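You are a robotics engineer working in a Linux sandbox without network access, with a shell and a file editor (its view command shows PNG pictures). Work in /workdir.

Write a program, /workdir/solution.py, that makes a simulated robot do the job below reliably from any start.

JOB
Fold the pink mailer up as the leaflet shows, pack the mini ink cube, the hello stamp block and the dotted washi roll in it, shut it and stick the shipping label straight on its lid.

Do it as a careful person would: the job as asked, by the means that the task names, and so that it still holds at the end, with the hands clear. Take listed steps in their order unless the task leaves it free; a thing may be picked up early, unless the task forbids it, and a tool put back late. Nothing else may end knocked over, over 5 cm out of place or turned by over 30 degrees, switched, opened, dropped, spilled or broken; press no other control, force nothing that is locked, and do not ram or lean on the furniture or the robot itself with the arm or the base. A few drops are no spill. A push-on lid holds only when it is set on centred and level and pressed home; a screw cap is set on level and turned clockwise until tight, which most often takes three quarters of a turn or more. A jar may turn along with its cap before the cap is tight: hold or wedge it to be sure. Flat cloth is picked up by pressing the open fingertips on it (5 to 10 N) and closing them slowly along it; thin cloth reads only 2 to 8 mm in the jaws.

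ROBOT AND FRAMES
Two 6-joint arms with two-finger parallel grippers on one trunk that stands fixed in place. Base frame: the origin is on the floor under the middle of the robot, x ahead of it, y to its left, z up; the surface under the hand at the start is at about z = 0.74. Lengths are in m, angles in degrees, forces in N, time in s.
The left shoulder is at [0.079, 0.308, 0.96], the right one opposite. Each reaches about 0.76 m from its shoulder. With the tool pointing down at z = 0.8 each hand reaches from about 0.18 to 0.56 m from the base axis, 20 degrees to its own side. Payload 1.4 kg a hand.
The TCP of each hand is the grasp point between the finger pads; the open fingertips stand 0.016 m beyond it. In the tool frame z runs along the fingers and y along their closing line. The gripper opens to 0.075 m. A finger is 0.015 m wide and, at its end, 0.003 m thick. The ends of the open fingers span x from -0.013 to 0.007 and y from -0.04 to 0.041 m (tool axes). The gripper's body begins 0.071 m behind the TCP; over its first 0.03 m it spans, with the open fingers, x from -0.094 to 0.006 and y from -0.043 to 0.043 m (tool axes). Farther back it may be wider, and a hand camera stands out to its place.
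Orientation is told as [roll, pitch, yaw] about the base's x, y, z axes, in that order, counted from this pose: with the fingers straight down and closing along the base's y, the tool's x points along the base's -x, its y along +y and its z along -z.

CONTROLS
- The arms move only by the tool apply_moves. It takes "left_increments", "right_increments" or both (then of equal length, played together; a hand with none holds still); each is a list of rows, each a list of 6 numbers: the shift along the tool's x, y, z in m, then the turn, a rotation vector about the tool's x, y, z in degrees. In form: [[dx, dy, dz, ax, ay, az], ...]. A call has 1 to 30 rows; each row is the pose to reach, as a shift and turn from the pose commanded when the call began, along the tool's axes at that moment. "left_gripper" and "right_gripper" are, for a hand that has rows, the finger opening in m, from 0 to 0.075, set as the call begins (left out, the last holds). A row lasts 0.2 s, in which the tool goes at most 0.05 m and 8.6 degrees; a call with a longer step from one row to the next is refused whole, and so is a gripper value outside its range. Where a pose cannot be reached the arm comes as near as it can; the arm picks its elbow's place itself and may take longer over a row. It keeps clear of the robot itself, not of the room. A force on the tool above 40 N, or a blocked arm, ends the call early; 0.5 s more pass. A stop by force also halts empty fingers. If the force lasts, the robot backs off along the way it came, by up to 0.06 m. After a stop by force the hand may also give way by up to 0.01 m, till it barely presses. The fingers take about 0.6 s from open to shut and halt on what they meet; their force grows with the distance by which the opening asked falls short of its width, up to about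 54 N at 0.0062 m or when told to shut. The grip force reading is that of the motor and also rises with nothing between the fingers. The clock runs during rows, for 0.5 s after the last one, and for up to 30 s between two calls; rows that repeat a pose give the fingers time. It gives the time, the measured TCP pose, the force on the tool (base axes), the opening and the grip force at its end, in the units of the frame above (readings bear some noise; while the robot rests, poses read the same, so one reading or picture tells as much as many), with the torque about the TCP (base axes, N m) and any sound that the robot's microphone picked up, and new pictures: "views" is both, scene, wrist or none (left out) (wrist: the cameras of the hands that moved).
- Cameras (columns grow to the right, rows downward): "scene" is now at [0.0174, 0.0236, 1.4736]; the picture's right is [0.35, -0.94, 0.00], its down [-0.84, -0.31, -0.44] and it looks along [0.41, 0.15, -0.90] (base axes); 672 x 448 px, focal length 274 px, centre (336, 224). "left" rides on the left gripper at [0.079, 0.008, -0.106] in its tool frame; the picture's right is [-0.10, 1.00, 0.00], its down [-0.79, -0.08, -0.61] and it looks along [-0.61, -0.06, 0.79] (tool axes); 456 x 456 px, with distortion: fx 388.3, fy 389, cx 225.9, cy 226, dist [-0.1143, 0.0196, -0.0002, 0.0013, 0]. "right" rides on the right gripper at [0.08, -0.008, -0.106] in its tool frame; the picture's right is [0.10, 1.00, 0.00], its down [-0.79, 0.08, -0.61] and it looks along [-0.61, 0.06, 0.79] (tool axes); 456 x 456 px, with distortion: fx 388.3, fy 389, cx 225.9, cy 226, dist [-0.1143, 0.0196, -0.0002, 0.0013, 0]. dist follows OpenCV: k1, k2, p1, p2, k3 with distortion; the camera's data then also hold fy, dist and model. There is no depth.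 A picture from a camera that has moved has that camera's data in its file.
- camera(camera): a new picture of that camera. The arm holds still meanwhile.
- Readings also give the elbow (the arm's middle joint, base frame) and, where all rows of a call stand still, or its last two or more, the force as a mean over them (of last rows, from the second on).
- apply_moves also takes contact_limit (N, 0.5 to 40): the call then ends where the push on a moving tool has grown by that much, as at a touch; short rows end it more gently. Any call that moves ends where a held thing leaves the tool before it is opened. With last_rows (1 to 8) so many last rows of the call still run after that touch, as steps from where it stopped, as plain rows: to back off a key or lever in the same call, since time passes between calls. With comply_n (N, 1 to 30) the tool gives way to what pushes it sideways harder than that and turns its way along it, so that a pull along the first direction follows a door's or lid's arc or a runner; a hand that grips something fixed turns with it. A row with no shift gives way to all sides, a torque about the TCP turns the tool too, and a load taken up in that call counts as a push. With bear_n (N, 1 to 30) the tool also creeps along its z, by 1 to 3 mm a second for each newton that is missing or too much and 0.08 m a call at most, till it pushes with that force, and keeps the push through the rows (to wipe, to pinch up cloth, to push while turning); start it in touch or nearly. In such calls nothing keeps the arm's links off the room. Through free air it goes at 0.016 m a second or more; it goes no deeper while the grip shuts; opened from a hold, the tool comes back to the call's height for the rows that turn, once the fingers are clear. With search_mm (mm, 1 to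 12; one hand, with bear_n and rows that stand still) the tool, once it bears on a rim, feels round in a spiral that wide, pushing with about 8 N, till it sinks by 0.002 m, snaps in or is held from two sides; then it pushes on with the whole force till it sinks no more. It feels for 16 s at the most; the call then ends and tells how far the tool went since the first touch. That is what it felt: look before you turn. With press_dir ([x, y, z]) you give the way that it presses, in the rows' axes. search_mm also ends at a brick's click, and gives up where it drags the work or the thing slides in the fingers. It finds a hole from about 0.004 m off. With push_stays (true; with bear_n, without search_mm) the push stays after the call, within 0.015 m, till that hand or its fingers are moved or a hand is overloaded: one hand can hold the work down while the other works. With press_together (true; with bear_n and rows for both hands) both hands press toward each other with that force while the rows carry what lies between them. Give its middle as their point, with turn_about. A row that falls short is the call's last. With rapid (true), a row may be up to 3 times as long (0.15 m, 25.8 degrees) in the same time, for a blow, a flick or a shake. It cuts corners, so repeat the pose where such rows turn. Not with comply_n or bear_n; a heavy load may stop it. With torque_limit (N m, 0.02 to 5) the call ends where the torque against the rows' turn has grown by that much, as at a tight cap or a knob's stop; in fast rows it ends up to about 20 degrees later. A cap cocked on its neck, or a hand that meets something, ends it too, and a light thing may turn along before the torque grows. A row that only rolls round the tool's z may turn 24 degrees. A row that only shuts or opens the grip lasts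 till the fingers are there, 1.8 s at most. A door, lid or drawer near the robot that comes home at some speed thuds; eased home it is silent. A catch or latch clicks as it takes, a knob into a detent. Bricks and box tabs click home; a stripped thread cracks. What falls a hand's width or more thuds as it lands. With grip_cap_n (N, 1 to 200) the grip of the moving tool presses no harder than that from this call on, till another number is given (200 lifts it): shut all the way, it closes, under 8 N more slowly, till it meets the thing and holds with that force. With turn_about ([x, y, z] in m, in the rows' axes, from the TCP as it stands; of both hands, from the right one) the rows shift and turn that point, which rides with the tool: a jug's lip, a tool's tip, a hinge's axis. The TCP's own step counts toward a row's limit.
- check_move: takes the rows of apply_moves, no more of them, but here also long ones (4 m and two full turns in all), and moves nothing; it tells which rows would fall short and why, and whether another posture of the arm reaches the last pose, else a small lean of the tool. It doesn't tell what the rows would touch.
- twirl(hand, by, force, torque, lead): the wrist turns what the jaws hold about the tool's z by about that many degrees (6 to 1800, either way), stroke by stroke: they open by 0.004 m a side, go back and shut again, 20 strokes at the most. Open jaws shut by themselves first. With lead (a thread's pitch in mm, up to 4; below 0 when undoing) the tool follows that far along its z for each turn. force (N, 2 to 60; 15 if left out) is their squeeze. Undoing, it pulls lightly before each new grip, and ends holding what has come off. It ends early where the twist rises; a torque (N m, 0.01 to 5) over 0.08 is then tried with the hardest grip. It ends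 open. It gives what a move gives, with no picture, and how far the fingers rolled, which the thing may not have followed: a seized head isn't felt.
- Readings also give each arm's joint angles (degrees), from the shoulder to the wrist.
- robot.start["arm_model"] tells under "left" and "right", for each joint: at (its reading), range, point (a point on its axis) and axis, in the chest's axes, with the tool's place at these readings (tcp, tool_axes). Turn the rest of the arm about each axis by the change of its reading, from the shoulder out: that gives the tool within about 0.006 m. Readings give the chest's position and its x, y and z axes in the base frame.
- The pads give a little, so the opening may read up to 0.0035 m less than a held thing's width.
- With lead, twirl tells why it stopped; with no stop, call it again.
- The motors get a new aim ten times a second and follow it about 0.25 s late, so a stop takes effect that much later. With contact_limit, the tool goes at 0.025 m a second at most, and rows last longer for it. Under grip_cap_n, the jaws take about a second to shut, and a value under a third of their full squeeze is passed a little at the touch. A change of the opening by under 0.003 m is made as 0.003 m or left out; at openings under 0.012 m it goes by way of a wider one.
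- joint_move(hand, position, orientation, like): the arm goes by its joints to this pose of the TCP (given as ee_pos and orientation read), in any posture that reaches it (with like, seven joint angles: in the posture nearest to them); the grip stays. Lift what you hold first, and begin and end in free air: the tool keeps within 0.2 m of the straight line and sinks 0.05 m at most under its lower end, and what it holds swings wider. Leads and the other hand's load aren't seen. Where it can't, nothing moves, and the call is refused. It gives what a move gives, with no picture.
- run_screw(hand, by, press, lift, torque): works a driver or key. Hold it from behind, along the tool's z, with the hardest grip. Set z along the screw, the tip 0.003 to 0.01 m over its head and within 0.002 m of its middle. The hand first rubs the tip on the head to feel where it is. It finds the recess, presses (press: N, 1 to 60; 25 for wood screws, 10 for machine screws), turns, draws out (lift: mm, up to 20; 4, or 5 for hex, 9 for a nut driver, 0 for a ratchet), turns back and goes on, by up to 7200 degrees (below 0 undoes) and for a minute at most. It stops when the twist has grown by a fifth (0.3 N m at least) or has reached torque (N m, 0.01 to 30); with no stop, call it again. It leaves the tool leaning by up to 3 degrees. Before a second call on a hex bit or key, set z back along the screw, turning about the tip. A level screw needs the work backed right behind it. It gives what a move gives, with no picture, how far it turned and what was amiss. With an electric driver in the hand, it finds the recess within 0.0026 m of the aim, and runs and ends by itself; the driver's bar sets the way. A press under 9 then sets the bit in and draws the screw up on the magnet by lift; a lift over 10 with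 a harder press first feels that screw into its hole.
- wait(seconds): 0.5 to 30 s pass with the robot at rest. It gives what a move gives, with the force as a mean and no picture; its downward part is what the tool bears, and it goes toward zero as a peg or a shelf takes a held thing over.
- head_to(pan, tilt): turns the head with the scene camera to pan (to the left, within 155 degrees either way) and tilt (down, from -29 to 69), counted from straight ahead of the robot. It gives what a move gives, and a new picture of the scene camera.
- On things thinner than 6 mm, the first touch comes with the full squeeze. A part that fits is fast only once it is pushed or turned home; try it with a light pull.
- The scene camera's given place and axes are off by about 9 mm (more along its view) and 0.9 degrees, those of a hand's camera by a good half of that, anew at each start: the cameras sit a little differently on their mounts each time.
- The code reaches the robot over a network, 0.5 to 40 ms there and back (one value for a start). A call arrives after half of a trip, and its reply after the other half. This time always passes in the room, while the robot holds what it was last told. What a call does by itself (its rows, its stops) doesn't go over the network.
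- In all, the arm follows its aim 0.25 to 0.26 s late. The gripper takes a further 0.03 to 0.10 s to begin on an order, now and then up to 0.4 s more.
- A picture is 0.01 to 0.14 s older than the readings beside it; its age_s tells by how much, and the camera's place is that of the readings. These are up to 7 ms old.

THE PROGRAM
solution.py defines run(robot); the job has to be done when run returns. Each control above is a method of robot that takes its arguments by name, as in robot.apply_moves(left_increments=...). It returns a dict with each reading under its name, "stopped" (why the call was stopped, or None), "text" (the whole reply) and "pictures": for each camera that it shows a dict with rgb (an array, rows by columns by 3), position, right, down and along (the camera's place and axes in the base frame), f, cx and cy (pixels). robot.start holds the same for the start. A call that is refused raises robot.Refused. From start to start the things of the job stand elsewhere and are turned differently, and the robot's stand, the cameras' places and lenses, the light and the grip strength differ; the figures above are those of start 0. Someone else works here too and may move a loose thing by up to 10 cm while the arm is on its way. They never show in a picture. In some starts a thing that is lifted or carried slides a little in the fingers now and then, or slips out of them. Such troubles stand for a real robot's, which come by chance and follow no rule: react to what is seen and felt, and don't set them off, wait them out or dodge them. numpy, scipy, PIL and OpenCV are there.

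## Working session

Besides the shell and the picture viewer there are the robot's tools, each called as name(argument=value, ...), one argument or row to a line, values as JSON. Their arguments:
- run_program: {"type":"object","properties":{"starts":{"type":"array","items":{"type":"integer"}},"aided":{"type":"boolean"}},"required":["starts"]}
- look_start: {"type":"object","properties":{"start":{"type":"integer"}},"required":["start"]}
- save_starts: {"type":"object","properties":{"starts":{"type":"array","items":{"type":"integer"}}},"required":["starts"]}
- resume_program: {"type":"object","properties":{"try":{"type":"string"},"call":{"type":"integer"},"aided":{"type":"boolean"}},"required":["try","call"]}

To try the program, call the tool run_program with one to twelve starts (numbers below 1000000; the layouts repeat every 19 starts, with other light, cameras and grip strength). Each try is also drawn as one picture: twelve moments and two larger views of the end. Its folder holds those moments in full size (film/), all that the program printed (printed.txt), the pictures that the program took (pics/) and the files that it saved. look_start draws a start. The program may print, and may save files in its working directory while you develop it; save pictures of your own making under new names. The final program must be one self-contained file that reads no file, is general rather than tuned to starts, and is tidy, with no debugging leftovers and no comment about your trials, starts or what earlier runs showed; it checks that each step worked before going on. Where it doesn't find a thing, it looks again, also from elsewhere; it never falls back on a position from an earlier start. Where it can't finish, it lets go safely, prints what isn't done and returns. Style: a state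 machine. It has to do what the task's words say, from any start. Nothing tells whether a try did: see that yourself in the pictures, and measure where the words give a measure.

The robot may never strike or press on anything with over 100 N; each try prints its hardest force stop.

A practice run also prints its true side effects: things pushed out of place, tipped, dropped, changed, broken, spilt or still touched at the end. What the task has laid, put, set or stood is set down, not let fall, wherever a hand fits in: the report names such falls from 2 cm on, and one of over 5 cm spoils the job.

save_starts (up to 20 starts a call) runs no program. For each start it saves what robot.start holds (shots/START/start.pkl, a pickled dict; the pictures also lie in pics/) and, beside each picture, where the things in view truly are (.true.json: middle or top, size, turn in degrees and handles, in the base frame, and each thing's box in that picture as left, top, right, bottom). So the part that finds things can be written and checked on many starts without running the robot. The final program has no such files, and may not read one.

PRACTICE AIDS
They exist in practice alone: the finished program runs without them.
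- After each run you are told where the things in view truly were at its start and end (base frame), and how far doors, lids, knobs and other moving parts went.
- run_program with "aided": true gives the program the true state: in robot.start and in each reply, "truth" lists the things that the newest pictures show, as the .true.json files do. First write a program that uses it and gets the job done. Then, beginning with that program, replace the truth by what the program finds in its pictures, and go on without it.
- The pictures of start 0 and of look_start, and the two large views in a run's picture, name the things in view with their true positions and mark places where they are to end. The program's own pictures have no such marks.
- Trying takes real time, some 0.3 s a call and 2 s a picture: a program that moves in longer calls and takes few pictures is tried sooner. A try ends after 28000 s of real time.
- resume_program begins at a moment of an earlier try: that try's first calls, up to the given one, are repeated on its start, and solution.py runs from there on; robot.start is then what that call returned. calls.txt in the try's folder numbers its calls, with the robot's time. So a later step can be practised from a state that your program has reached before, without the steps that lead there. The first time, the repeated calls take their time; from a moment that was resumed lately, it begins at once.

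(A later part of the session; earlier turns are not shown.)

```bash
cd /workdir; R=$(dev/last); dev/mont.py 3 1.2 $R/o0053l.jpg $R/o0064r.jpg $R/o0064s.jpg
cat > dev/e2.py <<'E'
def run(robot):
    j=restore(robot); b=j.body; tr=j.tracker; B=tr.box
    b.swing({'left':B@stance((-40,140,80),180,30,90)},grips={'left':0})
    q0=b.arms['left'].goal.copy(); np.set_printoptions(precision=2); D=[]
    def go(ds,tag):
        b.send({'left':[Chain('left',q0+d*vec(1,1,-1,1,1,1)).pose for d in ds]}); r=(read_joints(b.reply,'left')-q0)*vec(1,1,-1,1,1,1); D.append((tag,ds[-1],r)); log(tag,'%.2f'%ds[-1],'lag',ds[-1]-r)
    go(np.linspace(0,-3,10),'ramp')
    for d in np.arange(-2.6,.7,.3): go([d],'step')
    cur=d
    for n,to in((25,-4),(25,0),(8,-4),(8,0),(3,-4),(3,0),(1,-3),(1,0)):
        go(np.linspace(cur,to,n+1)[1:],f'ramp{n}'); cur=to
    b.note(j.robot.wait(seconds=5)); go([0],'wait')
    for a in (1,0): 
        go([a+1.2*(-1)**k*(1-k/12) for k in range(13)],'dither')
E
dev/build.py dev/e2.py $R/c0036.pkl
```

```text
(547, 1641, 3)
```

View /workdir/tmp/m.png

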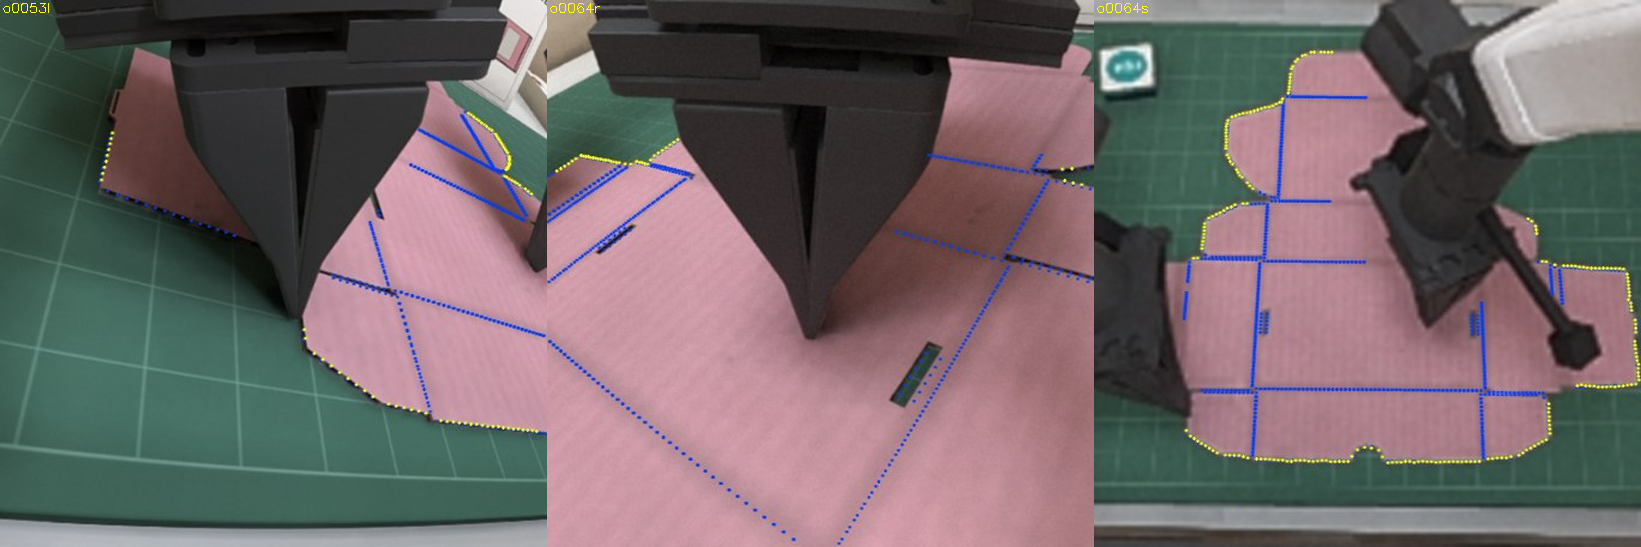

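resume_program(
  try="007_start1",
  call=36,
  aided=true,
)

```text
start 1: the program ran to its end; ended at 106 s after 25 calls; force stops 0; side effects: none; picture: runs/008_start1/film.png
truly, at the start (base frame, m): pink mailer middle [0.352, 0.001, 0.75], turned -89.0 degrees; mini ink cube middle [0.571, 0.204, 0.758], turned 100.0 degrees; pink mailer inside top [0.356, 0.001, 0.752], turned -89.0 degrees; hello stamp block middle [0.514, 0.273, 0.758], turned 81.0 degrees; dotted washi roll middle [0.395, 0.386, 0.757], turned 137.0 degrees; shipping label middle [0.446, -0.313, 0.824], turned -89.0 degrees; pink mailer right front ear middle [0.277, -0.102, 0.75], turned to -0.0 degrees (shut 90.0, open 0.0); pink mailer front wall middle [0.274, 0.0, 0.75], turned to 0.0 degrees (shut 90.0, open 0.0); pink mailer right outer wall middle [0.353, -0.109, 0.75], turned to 0.0 degrees (shut 90.0, open 0.0); pink mailer right wall top middle [0.354, -0.139, 0.75], turned to -0.0 degrees (shut 90.0, open 0.0); pink mailer right inner wall middle [0.354, -0.168, 0.75], turned to -0.0 degrees (shut 90.0, open 0.0); pink mailer right back ear middle [0.43, -0.1, 0.75], turned to 0.0 degrees (shut 90.0, open 0.0); pink mailer left front ear middle [0.274, 0.102, 0.75], turned to -0.0 degrees (shut 90.0, open 0.0); pink mailer back wall middle [0.43, 0.002, 0.75], turned to -0.0 degrees (shut 90.0, open 0.0); green project mat middle [0.427, 0.002, 0.744], turned -89.0 degrees; pink mailer left inner wall middle [0.35, 0.17, 0.75], turned to -0.0 degrees (shut 90.0, open 0.0)
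truly, at the end (base frame, m): pink mailer middle [0.352, 0.001, 0.75], turned -89.0 degrees; mini ink cube middle [0.571, 0.204, 0.758], turned 100.0 degrees; pink mailer inside top [0.356, 0.001, 0.752], turned -89.0 degrees; hello stamp block middle [0.514, 0.273, 0.758], turned 81.0 degrees; dotted washi roll middle [0.395, 0.386, 0.757], turned 137.0 degrees; shipping label middle [0.446, -0.313, 0.824], turned -89.0 degrees; pink mailer left wall top middle [0.35, 0.141, 0.75], turned to -0.0 degrees (shut 90.0, open 0.0); pink mailer left inner wall middle [0.35, 0.17, 0.75], turned to -0.0 degrees (shut 90.0, open 0.0); pink mailer left outer wall middle [0.351, 0.111, 0.75], turned to 0.0 degrees (shut 90.0, open 0.0); pink mailer left front ear middle [0.274, 0.102, 0.75], turned to -0.0 degrees (shut 90.0, open 0.0); pink mailer left back ear middle [0.427, 0.104, 0.75], turned to 0.0 degrees (shut 90.0, open 0.0); pink mailer front wall middle [0.274, 0.0, 0.75], turned to 0.0 degrees (shut 90.0, open 0.0); pink mailer back wall middle [0.43, 0.002, 0.75], turned to -0.0 degrees (shut 90.0, open 0.0); green project mat middle [0.427, 0.002, 0.744], turned -89.0 degrees; pink mailer left lid wing middle [0.506, 0.094, 0.75], turned to 0.0 degrees (shut 90.0, open 0.0); pink mailer lid middle [0.506, 0.003, 0.75], turned to -0.0 degrees (shut 90.0, open 0.0)
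truly, parts that move: pink mailer right front ear turns from 90 (shut) to 0 (open) degrees: -0 at the start, -0 to -0 on the way, -0 at the end; pink mailer front wall turns from 90 (shut) to 0 (open) degrees: 0 at the start, 0 to 0 on the way, 0 at the end; pink mailer right outer wall turns from 90 (shut) to 0 (open) degrees: 0 at the start, 0 to 0 on the way, 0 at the end; pink mailer right wall top turns from 90 (shut) to 0 (open) degrees: -0 at the start, -0 to -0 on the way, -0 at the end; pink mailer right inner wall turns from 90 (shut) to 0 (open) degrees: -0 at the start, -0 to -0 on the way, -0 at the end; pink mailer right back ear turns from 90 (shut) to 0 (open) degrees: 0 at the start, 0 to 0 on the way, 0 at the end; pink mailer left front ear turns from 90 (shut) to 0 (open) degrees: -0 at the start, -0 to -0 on the way, -0 at the end; pink mailer back wall turns from 90 (shut) to 0 (open) degrees: -0 at the start, -0 to -0 on the way, -0 at the end
```

```bash
cd /workdir; cat $(dev/last)/log.txt; sed -n '35,38p' $(dev/last)/calls.txt
```

```text
ramp -3.00 lag [-0.22 -0.57 -0.21 -0.2  -0.45 -0.29]
step -2.60 lag [ 0.03 -0.16  0.18  0.16 -0.06  0.02]
step -2.30 lag [ 0.17  0.08  0.34 -0.08  0.04  0.2 ]
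step -2.00 lag [0.35 0.45 0.66 0.18 0.4  0.42]
step -1.70 lag [0.37 0.34 0.52 0.31 0.61 0.52]
step -1.40 lag [0.3  0.64 0.55 0.23 0.34 0.61]
step -1.10 lag [0.53 0.43 0.66 0.43 0.62 0.33]
step -0.80 lag [0.27 0.68 0.72 0.38 0.5  0.21]
step -0.50 lag [0.22 0.64 0.72 0.48 0.32 0.31]
step -0.20 lag [0.3  0.27 0.34 0.21 0.59 0.5 ]
step 0.10 lag [0.17 0.6  0.59 0.25 0.35 0.43]
step 0.40 lag [ 0.06  0.54  0.79  0.5   0.22 -0.02]
ramp25 -4.00 lag [-0.3  -0.98 -0.71 -0.35 -0.58 -0.59]
ramp25 0.00 lag [0.31 0.42 0.4  0.16 0.54 0.33]
ramp8 -4.00 lag [-0.46 -0.47 -0.15 -0.06 -0.73 -0.39]
ramp8 0.00 lag [0.38 0.61 0.64 0.37 0.64 0.42]
ramp3 -4.00 lag [-0.15 -0.65 -0.63 -0.62 -0.47 -0.08]
ramp3 0.00 lag [0.24 0.57 0.54 0.11 0.46 0.31]
ramp1 -3.00 lag [-0.3  -0.87 -0.52 -0.4  -0.48 -0.18]
ramp1 0.00 lag [0.3  0.67 0.86 0.34 0.43 0.34]
wait 0.00 lag [0.3  0.69 0.85 0.32 0.44 0.41]
dither 1.00 lag [-0.09  0.02  0.03  0.07  0.02 -0.18]
dither 0.00 lag [-0.07 -0.15  0.04 -0.22 -0.07  0.02]
35 60.6 s apply_moves
36 60.6 s camera
37 64.0 s apply_moves
38 66.6 s apply_moves
```

```bash
cd /workdir; sed -i 's/^JOINT_DRAG = vec([^)]*)/JOINT_DRAG = vec(0.28, 0.68, 0.54, 0.36, 0.48, 0.38)/' src/50_motion.py
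cat > dev/e2.py <<'E'
def run(robot):
    j=restore(robot); b=j.body; tr=j.tracker; B=tr.box
    b.swing({'right':B@stance((0,-40,40),-150,15,-90),'left':B@stance((-72,140,40),180,30,90)},grips={'left':0,'right':0})
    b.move('right',B@stance((0,-40,3),-150,15,-90),speed=40); b.move('right',B@stance((0,-40,1),-150,15,-90),push=(0,0,-12))
    j.look('left','scene')
    for side,lean,f in ((180,30,6),(180,55,3),(180,55,6),(180,0,6),(90,0,6),(90,30,6),(90,45,3)):
        P=lambda y,z:B@stance((-72,y,z),side,lean,90)
        try:
            b.swing({'left':P(142,40)}); b.move('left',P(142,0),speed=40); 
            e=127.5+(side==90)*5
            b.move('left',P(e,0),speed=20,push=(0,-1,-1)); b.move('left',P(e-1,0),push=(0,-f,-1)); st(j,f'--- {side} {lean} {f}',['left'])
            for z in(1,3,7):
                b.move('left',P(e-1.2,z),speed=10,push=(0,-f,0)); st(j,f'z{z}',['left'])
            b.move('left',P(142,8),P(142,40)); st(j,'off',[])
        except Trouble as t: log(t)
E
dev/build.py dev/e2.py runs/007_start1/c0036.pkl
```

```text
(no output)
```

resume_program(
  try="007_start1",
  call=36,
  aided=true,
)

```text
start 1: the program ran to its end; ended at 134 s after 61 calls; force stops 0; side effects: km box is still touched; picture: runs/009_start1/film.png
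truly, at the start (base frame, m): pink mailer middle [0.352, 0.001, 0.75], turned -89.0 degrees; mini ink cube middle [0.571, 0.204, 0.758], turned 100.0 degrees; pink mailer inside top [0.356, 0.001, 0.752], turned -89.0 degrees; hello stamp block middle [0.514, 0.273, 0.758], turned 81.0 degrees; dotted washi roll middle [0.395, 0.386, 0.757], turned 137.0 degrees; shipping label middle [0.446, -0.313, 0.824], turned -89.0 degrees; pink mailer right front ear middle [0.277, -0.102, 0.75], turned to -0.0 degrees (shut 90.0, open 0.0); pink mailer front wall middle [0.274, 0.0, 0.75], turned to 0.0 degrees (shut 90.0, open 0.0); pink mailer right outer wall middle [0.353, -0.109, 0.75], turned to 0.0 degrees (shut 90.0, open 0.0); pink mailer right wall top middle [0.354, -0.139, 0.75], turned to -0.0 degrees (shut 90.0, open 0.0); pink mailer right inner wall middle [0.354, -0.168, 0.75], turned to -0.0 degrees (shut 90.0, open 0.0); pink mailer right back ear middle [0.43, -0.1, 0.75], turned to 0.0 degrees (shut 90.0, open 0.0); pink mailer left front ear middle [0.274, 0.102, 0.75], turned to -0.0 degrees (shut 90.0, open 0.0); pink mailer back wall middle [0.43, 0.002, 0.75], turned to -0.0 degrees (shut 90.0, open 0.0); green project mat middle [0.427, 0.002, 0.744], turned -89.0 degrees; pink mailer left inner wall middle [0.35, 0.17, 0.75], turned to -0.0 degrees (shut 90.0, open 0.0)
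truly, at the end (base frame, m): pink mailer middle [0.352, 0.001, 0.75], turned -89.0 degrees; mini ink cube middle [0.571, 0.204, 0.758], turned 100.0 degrees; pink mailer inside top [0.356, 0.001, 0.752], turned -89.0 degrees; hello stamp block middle [0.514, 0.273, 0.758], turned 81.0 degrees; pink mailer right outer wall middle [0.353, -0.109, 0.751], turned to 0.0 degrees (shut 90.0, open 0.0); pink mailer left front ear middle [0.274, 0.102, 0.75], turned to -0.0 degrees (shut 90.0, open 0.0); pink mailer left wall top middle [0.35, 0.141, 0.75], turned to -0.0 degrees (shut 90.0, open 0.0); pink mailer left inner wall middle [0.349, 0.17, 0.75], turned to -0.0 degrees (shut 90.0, open 0.0); pink mailer front wall middle [0.274, -0.001, 0.75], turned to 0.0 degrees (shut 90.0, open 0.0); green project mat middle [0.427, 0.002, 0.744], turned -89.0 degrees; pink mailer back wall middle [0.43, 0.002, 0.75], turned to 0.0 degrees (shut 90.0, open 0.0); pink mailer right front ear middle [0.277, -0.103, 0.75], turned to 0.0 degrees (shut 90.0, open 0.0); pink mailer right wall top middle [0.354, -0.139, 0.751], turned to -0.0 degrees (shut 90.0, open 0.0); pink mailer left outer wall middle [0.35, 0.111, 0.75], turned to 0.0 degrees (shut 90.0, open 0.0); pink mailer right back ear middle [0.43, -0.1, 0.75], turned to 0.0 degrees (shut 90.0, open 0.0); pink mailer right inner wall middle [0.354, -0.168, 0.751], turned to -0.0 degrees (shut 90.0, open 0.0)
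truly, parts that move: pink mailer right front ear turns from 90 (shut) to 0 (open) degrees: -0 at the start, -0 to -0 on the way, 0 at the end; pink mailer front wall turns from 90 (shut) to 0 (open) degrees: 0 at the start, 0 to 0.1 on the way, 0 at the end; pink mailer right outer wall turns from 90 (shut) to 0 (open) degrees: 0 at the start, 0 to 0 on the way, 0 at the end; pink mailer right wall top turns from 90 (shut) to 0 (open) degrees: -0 at the start, -0 to -0 on the way, -0 at the end; pink mailer right inner wall turns from 90 (shut) to 0 (open) degrees: -0 at the start, -0 to -0 on the way, -0 at the end; pink mailer right back ear turns from 90 (shut) to 0 (open) degrees: 0 at the start, 0 to 0 on the way, 0 at the end; pink mailer left front ear turns from 90 (shut) to 0 (open) degrees: -0 at the start, -0.1 to 9.3 on the way, -0 at the end; pink mailer back wall turns from 90 (shut) to 0 (open) degrees: -0 at the start, -0 to -0 on the way, 0 at the end
```

```bash
cd /workdir; sed 's/T\[0.352, 0.001, 0.75\] 1.0 t0//' $(dev/last)/log.txt
```

```text
[41] look ls box [352.    1.1   0.3]  agr 0.91/398 
[45] --- 180 30 6 l[-66.8 112.3   6.8] e[  5.2 -14.2   6.8] g0.0  
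[46] z1 l[-66.3 109.    9.2] e[  5.7 -17.3   8.2] g0.0  
[47] z3 l[-65.6 108.4  12.3] e[  6.4 -17.9   9.3] g0.0  
[48] z7 l[-66.8 108.4  16.3] e[  5.2 -17.9   9.3] g0.0  
[49] off   
[53] --- 180 55 3 l[-72.9 127.4   0.5] e[-0.9  0.9  0.5] g0.0  
[54] z1 l[-73.1 127.2   0.6] e[-1.1  0.9 -0.4] g0.0  
[55] z3 l[-73.2 127.    2.8] e[-1.2  0.7 -0.2] g0.0  lfe:3
[56] z7 l[-74.6 124.    6.8] e[-2.6 -2.3 -0.2] g0.0  lfe:1
[57] off   lfe:1
[61] --- 180 55 6 l[-72.8 126.9   0.4] e[-0.8  0.4  0.4] g0.0  lfe:1
[62] z1 l[-75.1 126.7   1.1] e[-3.1  0.4  0.1] g0.0  lfe:1
[63] z3 l[-74.5 126.4   3. ] e[-2.5  0.1 -0. ] g0.0  lfe:3
[64] z7 l[-76.7 120.5  10.9] e[-4.7 -5.8  3.9] g0.0  lfe:1
[65] off   lfe:1
[69] --- 180 0 6 l[-73.7 126.1  -0.9] e[-1.7 -0.4 -0.9] g0.0  
[70] z1 l[-73.4 126.    0.4] e[-1.4 -0.3 -0.6] g0.0  lfe:1
[71] z3 l[-73.5 125.6   3.2] e[-1.5 -0.7  0.2] g0.0  lfe:5
[72] z7 l[-73.5 125.    6.9] e[-1.5 -1.3 -0.1] g0.0  lfe:9
[73] off   
[77] --- 90 0 6 l[-74.2 130.9  -1.3] e[-2.2 -0.6 -1.3] g0.0  
[78] z1 l[-74.1 130.9  -0.4] e[-2.1 -0.4 -1.4] g0.0  
[79] z3 l[-74.2 130.5   1.8] e[-2.2 -0.8 -1.2] g0.0  lfe:3
[80] z7 l[-74.3 130.1   5.6] e[-2.3 -1.2 -1.4] g0.0  lfe:8
[81] off   
[85] --- 90 30 6 l[-70.9 119.6   5.3] e[  1.1 -11.9   5.3] g0.0  
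[86] z1 l[-65.4 108.2  11.3] e[  6.6 -23.1  10.3] g0.0  
[87] z3 l[-63.6 106.1  13.9] e[  8.4 -25.2  10.9] g0.0  
[88] z7 l[-60.5 104.9  19.2] e[ 11.5 -26.4  12.2] g0.0  
[89] off   
[93] --- 90 45 3 l[-74.3 141.5   3.6] e[-2.3 10.   3.6] g0.0  
[94] z1 l[-72.2 126.8   7.2] e[-0.2 -4.5  6.2] g0.0  
[95] z3 l[-67.2 122.3  10.4] e[ 4.8 -9.   7.4] g0.0  
[96] z7 l[-69.1 122.6  11.6] e[ 2.9 -8.7  4.6] g0.0  
[97] off   
```

```bash
cd /workdir; cat > dev/e2.py <<'E'
def sync(j,*names):
    for n,a in truth_now()[1].items(): j.tracker.expect(n,a,1)
    j.tracker.loosen(2,1); j.look(*names)
def run(robot):
    j=restore(robot); b=j.body; tr=j.tracker; B=tr.box
    b.swing({'right':B@stance((0,-40,40),-150,15,-90),'left':B@stance((-72,140,40),180)},grips={'left':0,'right':60})
    b.move('right',B@stance((20,-30,20),-180,10,0),B@stance((20,-30,3),-180,10,0),speed=40); b.move('right',B@stance((20,-30,1),-180,10,0),push=(0,0,-12))
    j.look('left','scene')
    P=lambda y,z,l=0:B@stance((-72,y,z),180,l,90)
    b.move('left',P(136,0),speed=40); b.move('left',P(128,-.5),speed=20,push=(0,-1,-1)); b.move('left',P(127,-.5),push=(0,-4,-1))
    for a,f in((10,4),(20,3),(30,2),(45,1),(60,.5)):
        b.move('left',P(81+47*cos(a),47*sin(a)-1-a/10),speed=20,push=(0,-f*cos(a),-f*sin(a)*.5)); st(j,f'a{a}',['left'])
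    b.move('left',P(135,30)); st(j,'off',[])
    def back(): 
        b.move('left',P(135,max(25,b.goal('left')[2,3])),P(135,4)); st(j,'off',[])
    for a in(90,110,130,150):
        b.move('left',P(135,4)); b.move('left',P(125,6,10),P(110,22,20),*[P(82+36*cos(t),36*sin(t)+1,20) for t in range(50,a+1,20)],speed=50); st(j,f'a{a}',['left']); 
        if a==90: sync(j,'left','scene','right')
        b.move('left',*[P(82+36*cos(t),36*sin(t)+1,20) for t in range(a,49,-20)]); back()
        if a==90: b.note(j.robot.wait(seconds=10)); st(j,'10s',[]); sync(j,'left','scene','right')
    b.note(j.robot.wait(seconds=20)); st(j,'20s',[]); checkpoint(j,'ear')
    P=lambda y,z,l=0:B@stance((22,y,z),180,l,90)
    b.move('left',B@stance((-72,150,30),180),P(204,30),P(204,0),speed=60); b.move('left',P(195,-.5),speed=20,push=(0,-1,-1)); b.move('left',P(194,-.5),push=(0,-3,-1)); sync(j,'left','scene')
    for a,f in((5,3),(10,2),(20,1),(30,.5)):
        b.move('left',P(84+111*cos(a),111*sin(a)-1),speed=20,push=(0,-f*cos(a),-f*sin(a)*.5)); st(j,f'a{a}',['left'])
    sync(j,'left','scene','right')
E
dev/build.py dev/e2.py runs/007_start1/c0036.pkl
```

```text
(no output)
```

resume_program(
  try="007_start1",
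  call=36,
  aided=true,
)

```text
start 1: the program ran to its end; ended at 150 s after 50 calls; force stops 0; side effects: km box is still touched; picture: runs/010_start1/film.png
truly, at the start (base frame, m): pink mailer middle [0.352, 0.001, 0.75], turned -89.0 degrees; mini ink cube middle [0.571, 0.204, 0.758], turned 100.0 degrees; pink mailer inside top [0.356, 0.001, 0.752], turned -89.0 degrees; hello stamp block middle [0.514, 0.273, 0.758], turned 81.0 degrees; dotted washi roll middle [0.395, 0.386, 0.757], turned 137.0 degrees; shipping label middle [0.446, -0.313, 0.824], turned -89.0 degrees; pink mailer right front ear middle [0.277, -0.102, 0.75], turned to -0.0 degrees (shut 90.0, open 0.0); pink mailer front wall middle [0.274, 0.0, 0.75], turned to 0.0 degrees (shut 90.0, open 0.0); pink mailer right outer wall middle [0.353, -0.109, 0.75], turned to 0.0 degrees (shut 90.0, open 0.0); pink mailer right wall top middle [0.354, -0.139, 0.75], turned to -0.0 degrees (shut 90.0, open 0.0); pink mailer right inner wall middle [0.354, -0.168, 0.75], turned to -0.0 degrees (shut 90.0, open 0.0); pink mailer right back ear middle [0.43, -0.1, 0.75], turned to 0.0 degrees (shut 90.0, open 0.0); pink mailer left front ear middle [0.274, 0.102, 0.75], turned to -0.0 degrees (shut 90.0, open 0.0); pink mailer back wall middle [0.43, 0.002, 0.75], turned to -0.0 degrees (shut 90.0, open 0.0); green project mat middle [0.427, 0.002, 0.744], turned -89.0 degrees; pink mailer left inner wall middle [0.35, 0.17, 0.75], turned to -0.0 degrees (shut 90.0, open 0.0)
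truly, at the end (base frame, m): pink mailer middle [0.352, 0.001, 0.75], turned -89.0 degrees; mini ink cube middle [0.571, 0.204, 0.758], turned 100.0 degrees; pink mailer inside top [0.356, 0.001, 0.752], turned -89.0 degrees; hello stamp block middle [0.514, 0.273, 0.758], turned 81.0 degrees; dotted washi roll middle [0.395, 0.386, 0.757], turned 137.0 degrees; green project mat middle [0.427, 0.002, 0.744], turned -89.0 degrees; pink mailer back wall middle [0.43, 0.002, 0.75], turned to 0.0 degrees (shut 90.0, open 0.0); pink mailer left inner wall middle [0.35, 0.17, 0.752], turned to 1.1 degrees (shut 90.0, open 0.0); pink mailer left wall top middle [0.35, 0.141, 0.751], turned to 0.9 degrees (shut 90.0, open 0.0); pink mailer right outer wall middle [0.353, -0.109, 0.75], turned to 0.0 degrees (shut 90.0, open 0.0); pink mailer right back ear middle [0.43, -0.1, 0.75], turned to 0.0 degrees (shut 90.0, open 0.0); pink mailer left outer wall middle [0.351, 0.111, 0.75], turned to -0.0 degrees (shut 90.0, open 0.0); pink mailer front wall middle [0.274, 0.0, 0.75], turned to -0.0 degrees (shut 90.0, open 0.0); pink mailer right wall top middle [0.354, -0.139, 0.75], turned to -0.0 degrees (shut 90.0, open 0.0); pink mailer left back ear middle [0.427, 0.104, 0.75], turned to 0.0 degrees (shut 90.0, open 0.0); pink mailer right front ear middle [0.277, -0.102, 0.75], turned to 0.0 degrees (shut 90.0, open 0.0)
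truly, parts that move: pink mailer right front ear turns from 90 (shut) to 0 (open) degrees: -0 at the start, -0 to -0 on the way, 0 at the end; pink mailer front wall turns from 90 (shut) to 0 (open) degrees: 0 at the start, 0 to 0 on the way, -0 at the end; pink mailer right outer wall turns from 90 (shut) to 0 (open) degrees: 0 at the start, 0 to 0 on the way, 0 at the end; pink mailer right wall top turns from 90 (shut) to 0 (open) degrees: -0 at the start, -0 to -0 on the way, -0 at the end; pink mailer right inner wall turns from 90 (shut) to 0 (open) degrees: -0 at the start, -0 to -0 on the way, -0 at the end; pink mailer right back ear turns from 90 (shut) to 0 (open) degrees: 0 at the start, 0 to 0 on the way, 0 at the end; pink mailer left front ear turns from 90 (shut) to 0 (open) degrees: -0 at the start, -0 to 14.5 on the way, 2.1 at the end; pink mailer back wall turns from 90 (shut) to 0 (open) degrees: -0 at the start, -0 to -0 on the way, 0 at the end
```

```bash
cd /workdir; sed 's/T\[0.352, 0.001, 0.75\] 1.0 t0//' $(dev/last)/log.txt
```

```text
[41] look ls box [352.    1.1   0.3]  agr 0.90/291 
[45] a10 l[-73.5 126.4   4.3] e[-1.5 -0.9 -1.8] g0.0  lfe:6
[46] a20 l[-73.4 125.5  11.5] e[-1.4  0.4 -1.6] g0.0  lfe:14
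[47] a30 l[-72.  116.5  20. ] e[-0.  -5.2  0.5] g0.0  lfe:2
[48] a45 l[-71.9 109.8  27.4] e[ 0.1 -4.4 -0.3] g0.0  lfe:2
[49] a60 l[-72.6 101.5  33.7] e[-0.5 -3.  -0. ] g0.0  lfe:2
[50] off   lfe:2
[52] a90 l[-72.3  82.2  35.9] e[-0.3  0.2 -1.1] g0.0  lfe:2
[55] look lsr box [351.9   1.2   0.4]  agr 0.91/327 lfe=2(2)
[57] off   lfe:2
[58] 10s   lfe:2
[61] look lsr box [352.1   1.1   0.3]  agr 0.89/252 lfe=2(2)
[63] a110 l[-72.8  70.1  33.4] e[-0.7  0.5 -1.4] g0.0  lfe:2
[65] off   lfe:2
[67] a130 l[-72.9  58.9  28.7] e[-0.8  0.1  0.1] g0.0  lfe:2
[69] off   lfe:2
[71] a150 l[-73.3  52.2  17.5] e[-1.2  1.4 -1.5] g0.0  lfe:2
[73] off   lfe:2
[74] 20s   lfe:2
== checkpoint 74 ear t=138.7
[79] look ls box [352.3   0.4   0.4]  agr 0.91/355 lfe=2
[80] a5 l[ 21.1 194.5   8. ] e[-0.8 -0.8 -0.7] g0.0  lo:3 lt:2 li:2
[81] a10 l[ 19.9 190.8  16.3] e[-2.1 -3.2 -2. ] g0.0  lt:1 li:1
[82] a20 l[ 22.3 184.7  36. ] e[ 0.4 -4.2 -1. ] g0.0  lt:1 li:1
[83] a30 l[ 21.  178.2  53.4] e[-0.9 -2.6 -1.1] g0.0  lt:1 li:1
[86] look lsr box [352.4   1.3   0.3]  agr 0.89/375 lt=1(1) li=1(1) lfe=2
```

```bash
cd /workdir && ls && cat src/10_geometry.py src/20_mailer.py
```

```text
dev
pics
runs
shots
solution.py
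src
start0
tmp
import cv2
import numpy as np
from scipy.ndimage import map_coordinates
from scipy.spatial.transform import Rotation

# Lengths are in mm and angles in degrees. The world frame is the base frame with z = 0 on the mat.
MAT_HEIGHT = 749.0
HANDS = ("left", "right")
SIDE = {"left": 1, "right": -1}
OTHER = {"left": "right", "right": "left"}
EX, EY, EZ = np.eye(3)
DOWN = np.diag([-1.0, 1.0, -1.0])
TIP_BEYOND_TCP = 16.0
OPEN = 75.0


class Trouble(Exception):
    """A step did not work."""


def vec(*values):
    return np.array(values, float)


def norm(v):
    return np.linalg.norm(v, axis=-1)


def unit(v):
    v = np.asarray(v, float)
    return v / np.maximum(norm(v), 1e-9)[..., None]


def cross(a, b):
    return vec(a[1] * b[2] - a[2] * b[1], a[2] * b[0] - a[0] * b[2], a[0] * b[1] - a[1] * b[0])


def sin(angle):
    return np.sin(np.radians(angle))


def cos(angle):
    return np.cos(np.radians(angle))


def atan2(y, x):
    return np.degrees(np.arctan2(y, x))


def wrap(angle, period=360.0):
    return (angle + period / 2) % period - period / 2


def turn(rotvec):
    """Rotation matrix of a rotation vector."""
    return cv2.Rodrigues(np.radians(np.asarray(rotvec, float)))[0]


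def rotvec_of(rotation):
    return Rotation.from_matrix(rotation).as_rotvec(degrees=True)


def frame(origin=(0, 0, 0), rotation=np.eye(3)):
    pose = np.eye(4)
    pose[:3, :3], pose[:3, 3] = rotation, origin
    return pose


def inverse(pose):
    return frame(-pose[:3, :3].T @ pose[:3, 3], pose[:3, :3].T)


def about(point, rotvec):
    """The motion that turns about an axis through a point."""
    rotation = turn(rotvec)
    return frame(point - rotation @ point, rotation)


def place(pose, points):
    return np.asarray(points, float) @ pose[:3, :3].T + pose[:3, 3]


def shifted(pose, shift):
    return frame(shift) @ pose


def blend(a, b, share):
    rotation = a[:3, :3] @ turn(share * rotvec_of(a[:3, :3].T @ b[:3, :3]))
    return frame(a[:3, 3] + share * (b[:3, 3] - a[:3, 3]), rotation)


def apart(a, b):
    """Distance and angle between two poses."""
    cosine = (np.sum(a[:3, :3] * b[:3, :3]) - 1) / 2
    return norm(a[:3, 3] - b[:3, 3]), np.degrees(np.arccos(np.clip(cosine, -1, 1)))


def to_world(position):
    return 1000 * np.asarray(position, float) - MAT_HEIGHT * EZ


# ---------------------------------------------------------------------------------------------
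# Kinematics. A hand's pose has the tool's axes and its origin midway between the fingers' ends.

SHOULDER = {hand: vec(60, 300 * SIDE[hand], 960 - MAT_HEIGHT) for hand in HANDS}
JOINT_RANGE = np.array([[-148, 173], [-88, 118], [2, 175], [-88, 88], [2, 178], [-118, 118]], float)
LINKS = vec(20, 264, np.hypot(245, 60), 74, 0)
FOREARM_BEND = atan2(60, 245)
WRIST_TO_TIP = vec(44, 0, 166.3 + TIP_BEYOND_TCP)
LINK_MASS = (1.47, 0.98, 0.47, 0.4, 0.8)
JOINT_FLEX = vec(0.04, 0.04, 0.05, 0.4, 0.4, 0.4)  # degrees per N m
JOINT_PLAY = vec(0.16, 0, 0, 0.08, 0.09, 0)


class Chain:
    """An arm at given joint angles: the joints' points and axes and the hand's pose."""

    def __init__(self, hand, q, links=LINKS, mount=np.eye(4)):
        sense = -SIDE[hand]
        out = vec(cos(q[0]), sense * sin(q[0]), 0)
        across = vec(-out[1], out[0], 0)
        pitch = q[1] + q[2] + q[3]
        slopes = vec(90, q[1], q[1] + q[2] - FOREARM_BEND, pitch, pitch + 90)
        ways = np.outer(sin(slopes), out) + np.outer(cos(slopes), EZ)
        steps = ways[:4] * links[:4, None]
        steps[0] += links[4] * across
        points = SHOULDER[hand] + np.cumsum([np.zeros(3), *steps, np.zeros(3)], axis=0)
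        z = ways[3] * sin(q[4]) + sense * across * cos(q[4])
        x = ways[4] * cos(q[5]) + sense * cross(z, ways[4]) * sin(q[5])
        rotation = np.array([x, cross(z, x), z]).T
        self.points = place(mount, points)
        self.axes = np.array([sense * EZ, across, across, across, sense * ways[4], sense * z]) @ mount[:3, :3].T
        self.ways = np.array([*ways[:4], across]) @ mount[:3, :3].T
        self.pose = mount @ frame(points[5] + rotation @ WRIST_TO_TIP, rotation)

    def levers(self, point):
        """Motion of a point of the hand in mm per radian of each joint."""
        return np.cross(self.axes, point - self.points)

    def gravity(self):
        """Torque of the arm's weight on each joint in N m."""
        p, z = self.points, self.pose[:3, 2]
        centres = np.array([(p[1] + p[2]) / 2, (p[2] + p[3]) / 2, 0.2 * p[3] + 0.8 * p[4], p[4] + 5 * z, p[4] + 80 * z])
        torque = np.zeros(6)
        for joint in range(1, 6):
            moment = np.dot(LINK_MASS[joint - 1:], centres[joint - 1:] - p[joint])
            torque[joint] = cross(moment, -0.00981 * EZ) @ self.axes[joint]
        return torque


def solve_arm(hand, pose):
    """Joint angles of the nominal arm for a pose, and how far they stay inside its limits."""
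    sense = -SIDE[hand]
    x, z = pose[:3, 0], pose[:3, 2]
    wrist = pose[:3, 3] - pose[:3, :3] @ WRIST_TO_TIP - SHOULDER[hand]
    swing = atan2(wrist[1], wrist[0])
    out = vec(cos(swing), sin(swing), 0)
    sideways = np.degrees(np.arcsin(np.clip(z[1] * out[0] - z[0] * out[1], -1, 1)))
    pitch = atan2(z @ out, z[2]) % 360
    reach, rise = wrist @ out - LINKS[0] - LINKS[3] * sin(pitch), wrist[2] - LINKS[3] * cos(pitch)
    upper, fore, span = LINKS[1], LINKS[2], np.hypot(reach, rise)
    bend = np.degrees(np.arccos(np.clip((span ** 2 - upper ** 2 - fore ** 2) / (2 * upper * fore), -1, 1)))
    lift = atan2(reach, rise) - atan2(fore * sin(bend), upper + fore * cos(bend))
    unrolled = out * cos(pitch) - EZ * sin(pitch)
    roll = atan2(cross(unrolled, x) @ z, unrolled @ x)
    elbow = bend + FOREARM_BEND
    q = vec(sense * swing, lift, elbow, pitch - lift - elbow, 90 - sense * sideways, sense * roll)
    return q, min((q - JOINT_RANGE[:, 0]).min(), (JOINT_RANGE[:, 1] - q).min(), upper + fore - span)


def read_pose(reply, hand):
    rotation = Rotation.from_euler("xyz", reply[hand + "_orientation"], degrees=True).as_matrix() @ DOWN
    return frame(to_world(reply[hand + "_ee_pos"]) + TIP_BEYOND_TCP * rotation[:, 2], rotation)


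def read_joints(reply, hand):
    """Joint angles, refined by the position reading, which has finer steps than they have."""
    q = (np.delete(reply[hand + "_joint angles"], 2) * 3 + solve_arm(hand, read_pose(reply, hand))[0]) / 4
    chain = Chain(hand, q)
    tcp = place(chain.pose, -TIP_BEYOND_TCP * EZ)
    levers = np.radians(chain.levers(tcp))
    miss = to_world(reply[hand + "_ee_pos"]) - tcp
    return q + levers @ np.linalg.solve(levers.T @ levers + np.eye(3), miss)


def true_chain(hand, q, errors, swing=0.0):
    """The real arm at read joint angles; swing is the way (-1 to 1) the first joint last went."""
    load = Chain(hand, q).gravity()
    play = np.tanh(20 * load)
    play[0] = -swing
    mount = frame(errors[0:3]) @ about(SHOULDER[hand], errors[3:6])
    return Chain(hand, q + errors[6:12] + JOINT_FLEX * load + JOINT_PLAY * play, LINKS + errors[12:17], mount)


# ---------------------------------------------------------------------------------------------
# The mailer. Its frame lies on the mat under the middle of its floor, x towards the lid, y left.

CARD = 1.6
HALF_DEPTH, HALF_WIDTH, WALL = 51.5, 83.2, 53.1
EAR_HINGE, TOP_HINGE, INNER_HINGE, INNER_END = 80.0, 136.3, 143.2, 194.1
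LID_HINGE, FLAP_HINGE, FLAP_END, WING_HINGE = 104.6, 204.2, 251.0, 71.9


class Panel:
    """A stiff part of the blank: its outline as it lies flat and the crease that it hangs on."""

    def __init__(self, parent, pivot, axis, outline, holes=()):
        self.parent = parent
        self.pivot, self.axis = vec(*pivot, CARD / 2), vec(*axis, 0)
        self.outline = np.array(outline, float)
        self.holes = [np.array(hole, float) for hole in holes]

    def covers(self, points):
        a, b = self.outline, np.roll(self.outline, -1, axis=0)
        x, y = points[:, :1], points[:, 1:2]
        meets = a[:, 0] + (y - a[:, 1]) * (b[:, 0] - a[:, 0]) / (b[:, 1] - a[:, 1] + 1e-12)
        return (((a[:, 1] > y) != (b[:, 1] > y)) & (x < meets)).sum(axis=1) % 2 == 1

    def rim(self, step=3.0):
        """Points along the panel's edges, each with the edge's outward normal."""
        rows = []
        for index, loop in enumerate([self.outline] + self.holes):
            outward = np.sign(cv2.contourArea(loop.astype(np.float32), oriented=True)) * (-1 if index else 1)
            for a, b in zip(loop, np.roll(loop, -1, axis=0)):
                length, way = norm(b - a), unit(b - a)
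                count = int((length - 2) / step)
                for k in range(count):
                    point = a + way * (1.5 + (k + 0.5) / count * (length - 3))
                    rows.append([*point, outward * way[1], -outward * way[0]])
        return np.array(rows)


def make_panels():
    def both_halves(half):
        return half + [(x, -y) for x, y in half[::-1] if y]

    d, w = HALF_DEPTH, HALF_WIDTH
    slot = np.array([(-10.5, 75.4), (10.5, 75.4), (10.5, 79.8), (-10.5, 79.8)])
    ear = np.array([(54.6, 80), (54.5, 122.5), (58.5, 127.1), (86.5, 127.1), (101, 102), (102.3, 80)])
    wing = np.array([(107.3, 71.9), (108.9, 80.1), (113.7, 89.2), (123.2, 99), (135.1, 107.6), (149.3, 115.8),
                     (182.4, 115.8), (197.7, 71.9)])
    outer = np.array([(-52.6, w), (-53, TOP_HINGE), (53, TOP_HINGE), (52.6, w)])
    top = np.array([(-48.7, TOP_HINGE), (-48.7, INNER_HINGE), (48.7, INNER_HINGE), (48.7, TOP_HINGE)])
    inner = np.array([(-48.7, INNER_HINGE), (-45.8, INNER_END), (-9.5, INNER_END), (-8, 197.3), (8, 197.3),
                      (9.5, INNER_END), (45.8, INNER_END), (48.7, INNER_HINGE)])
    front = [(-93.3, 0), (-94.5, 5.2), (-98.8, 9.5), (-104.3, 10.8), (-104.3, 80), (-d, 80)]
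    flap = [(FLAP_HINGE, 67.4), (229.6, 67.5), (237.6, 65.6), (244.7, 60.8), (249.2, 53.9), (FLAP_END, 45.8)]
    panels = {
        "floor": Panel(None, (0, 0), (0, 0), both_halves([(-d, w), (d, w)]), [slot, slot * (1, -1)]),
        "front": Panel("floor", (-d, 0), (0, 1), both_halves(front)),
        "back": Panel("floor", (d, 0), (0, -1), both_halves([(d, 80), (LID_HINGE, 80)])),
        "lid": Panel("back", (LID_HINGE, 0), (0, -1), both_halves([(LID_HINGE, 71.9), (FLAP_HINGE, 71.9)])),
        "flap": Panel("lid", (FLAP_HINGE, 0), (0, -1), both_halves(flap)),
    }
    for side, s in SIDE.items():
        panels[side + " outer"] = Panel("floor", (0, s * w), (s, 0), outer * (1, s))
        panels[side + " top"] = Panel(side + " outer", (0, s * TOP_HINGE), (s, 0), top * (1, s))
        panels[side + " inner"] = Panel(side + " top", (0, s * INNER_HINGE), (s, 0), inner * (1, s))
        panels[side + " front ear"] = Panel("front", (0, s * EAR_HINGE), (s, 0), ear * (-1, s))
        panels[side + " back ear"] = Panel("back", (0, s * EAR_HINGE), (s, 0), ear * (1, s))
        panels[side + " wing"] = Panel("lid", (0, s * WING_HINGE), (s, 0), wing * (1, s))
    return panels


PANELS = make_panels()
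CREASES = list(PANELS)[1:]
RIMS = {name: panel.rim() for name, panel in PANELS.items()}


def lineage(name):
    """The creases between the floor and a panel."""
    return [] if name == "floor" else lineage(PANELS[name].parent) + [name]


def folded(base, angles):
    """For each panel, the motion from the flat blank's frame to where the panel is."""
    poses = {"floor": base}
    for name in CREASES:
        panel = PANELS[name]
        poses[name] = poses[panel.parent] @ about(panel.pivot, panel.axis * angles.get(name, 0.0))
    return poses


def first_hit(poses, eye, points, skip=None):
    """Where the sight lines to the points first meet card, as a share of their length."""
    nearest = np.full(len(points), np.inf)
    for name, pose in poses.items():
        if name != skip:
            back = inverse(pose)
            start, ends = place(back, eye), place(back, points)
            share = (CARD / 2 - start[2]) / (ends[:, 2] - start[2] + 1e-9)
            hit = (share > 0) & PANELS[name].covers(start[:2] + share[:, None] * (ends - start)[:, :2])
            nearest[hit] = np.minimum(nearest[hit], share[hit])
    return nearest
```

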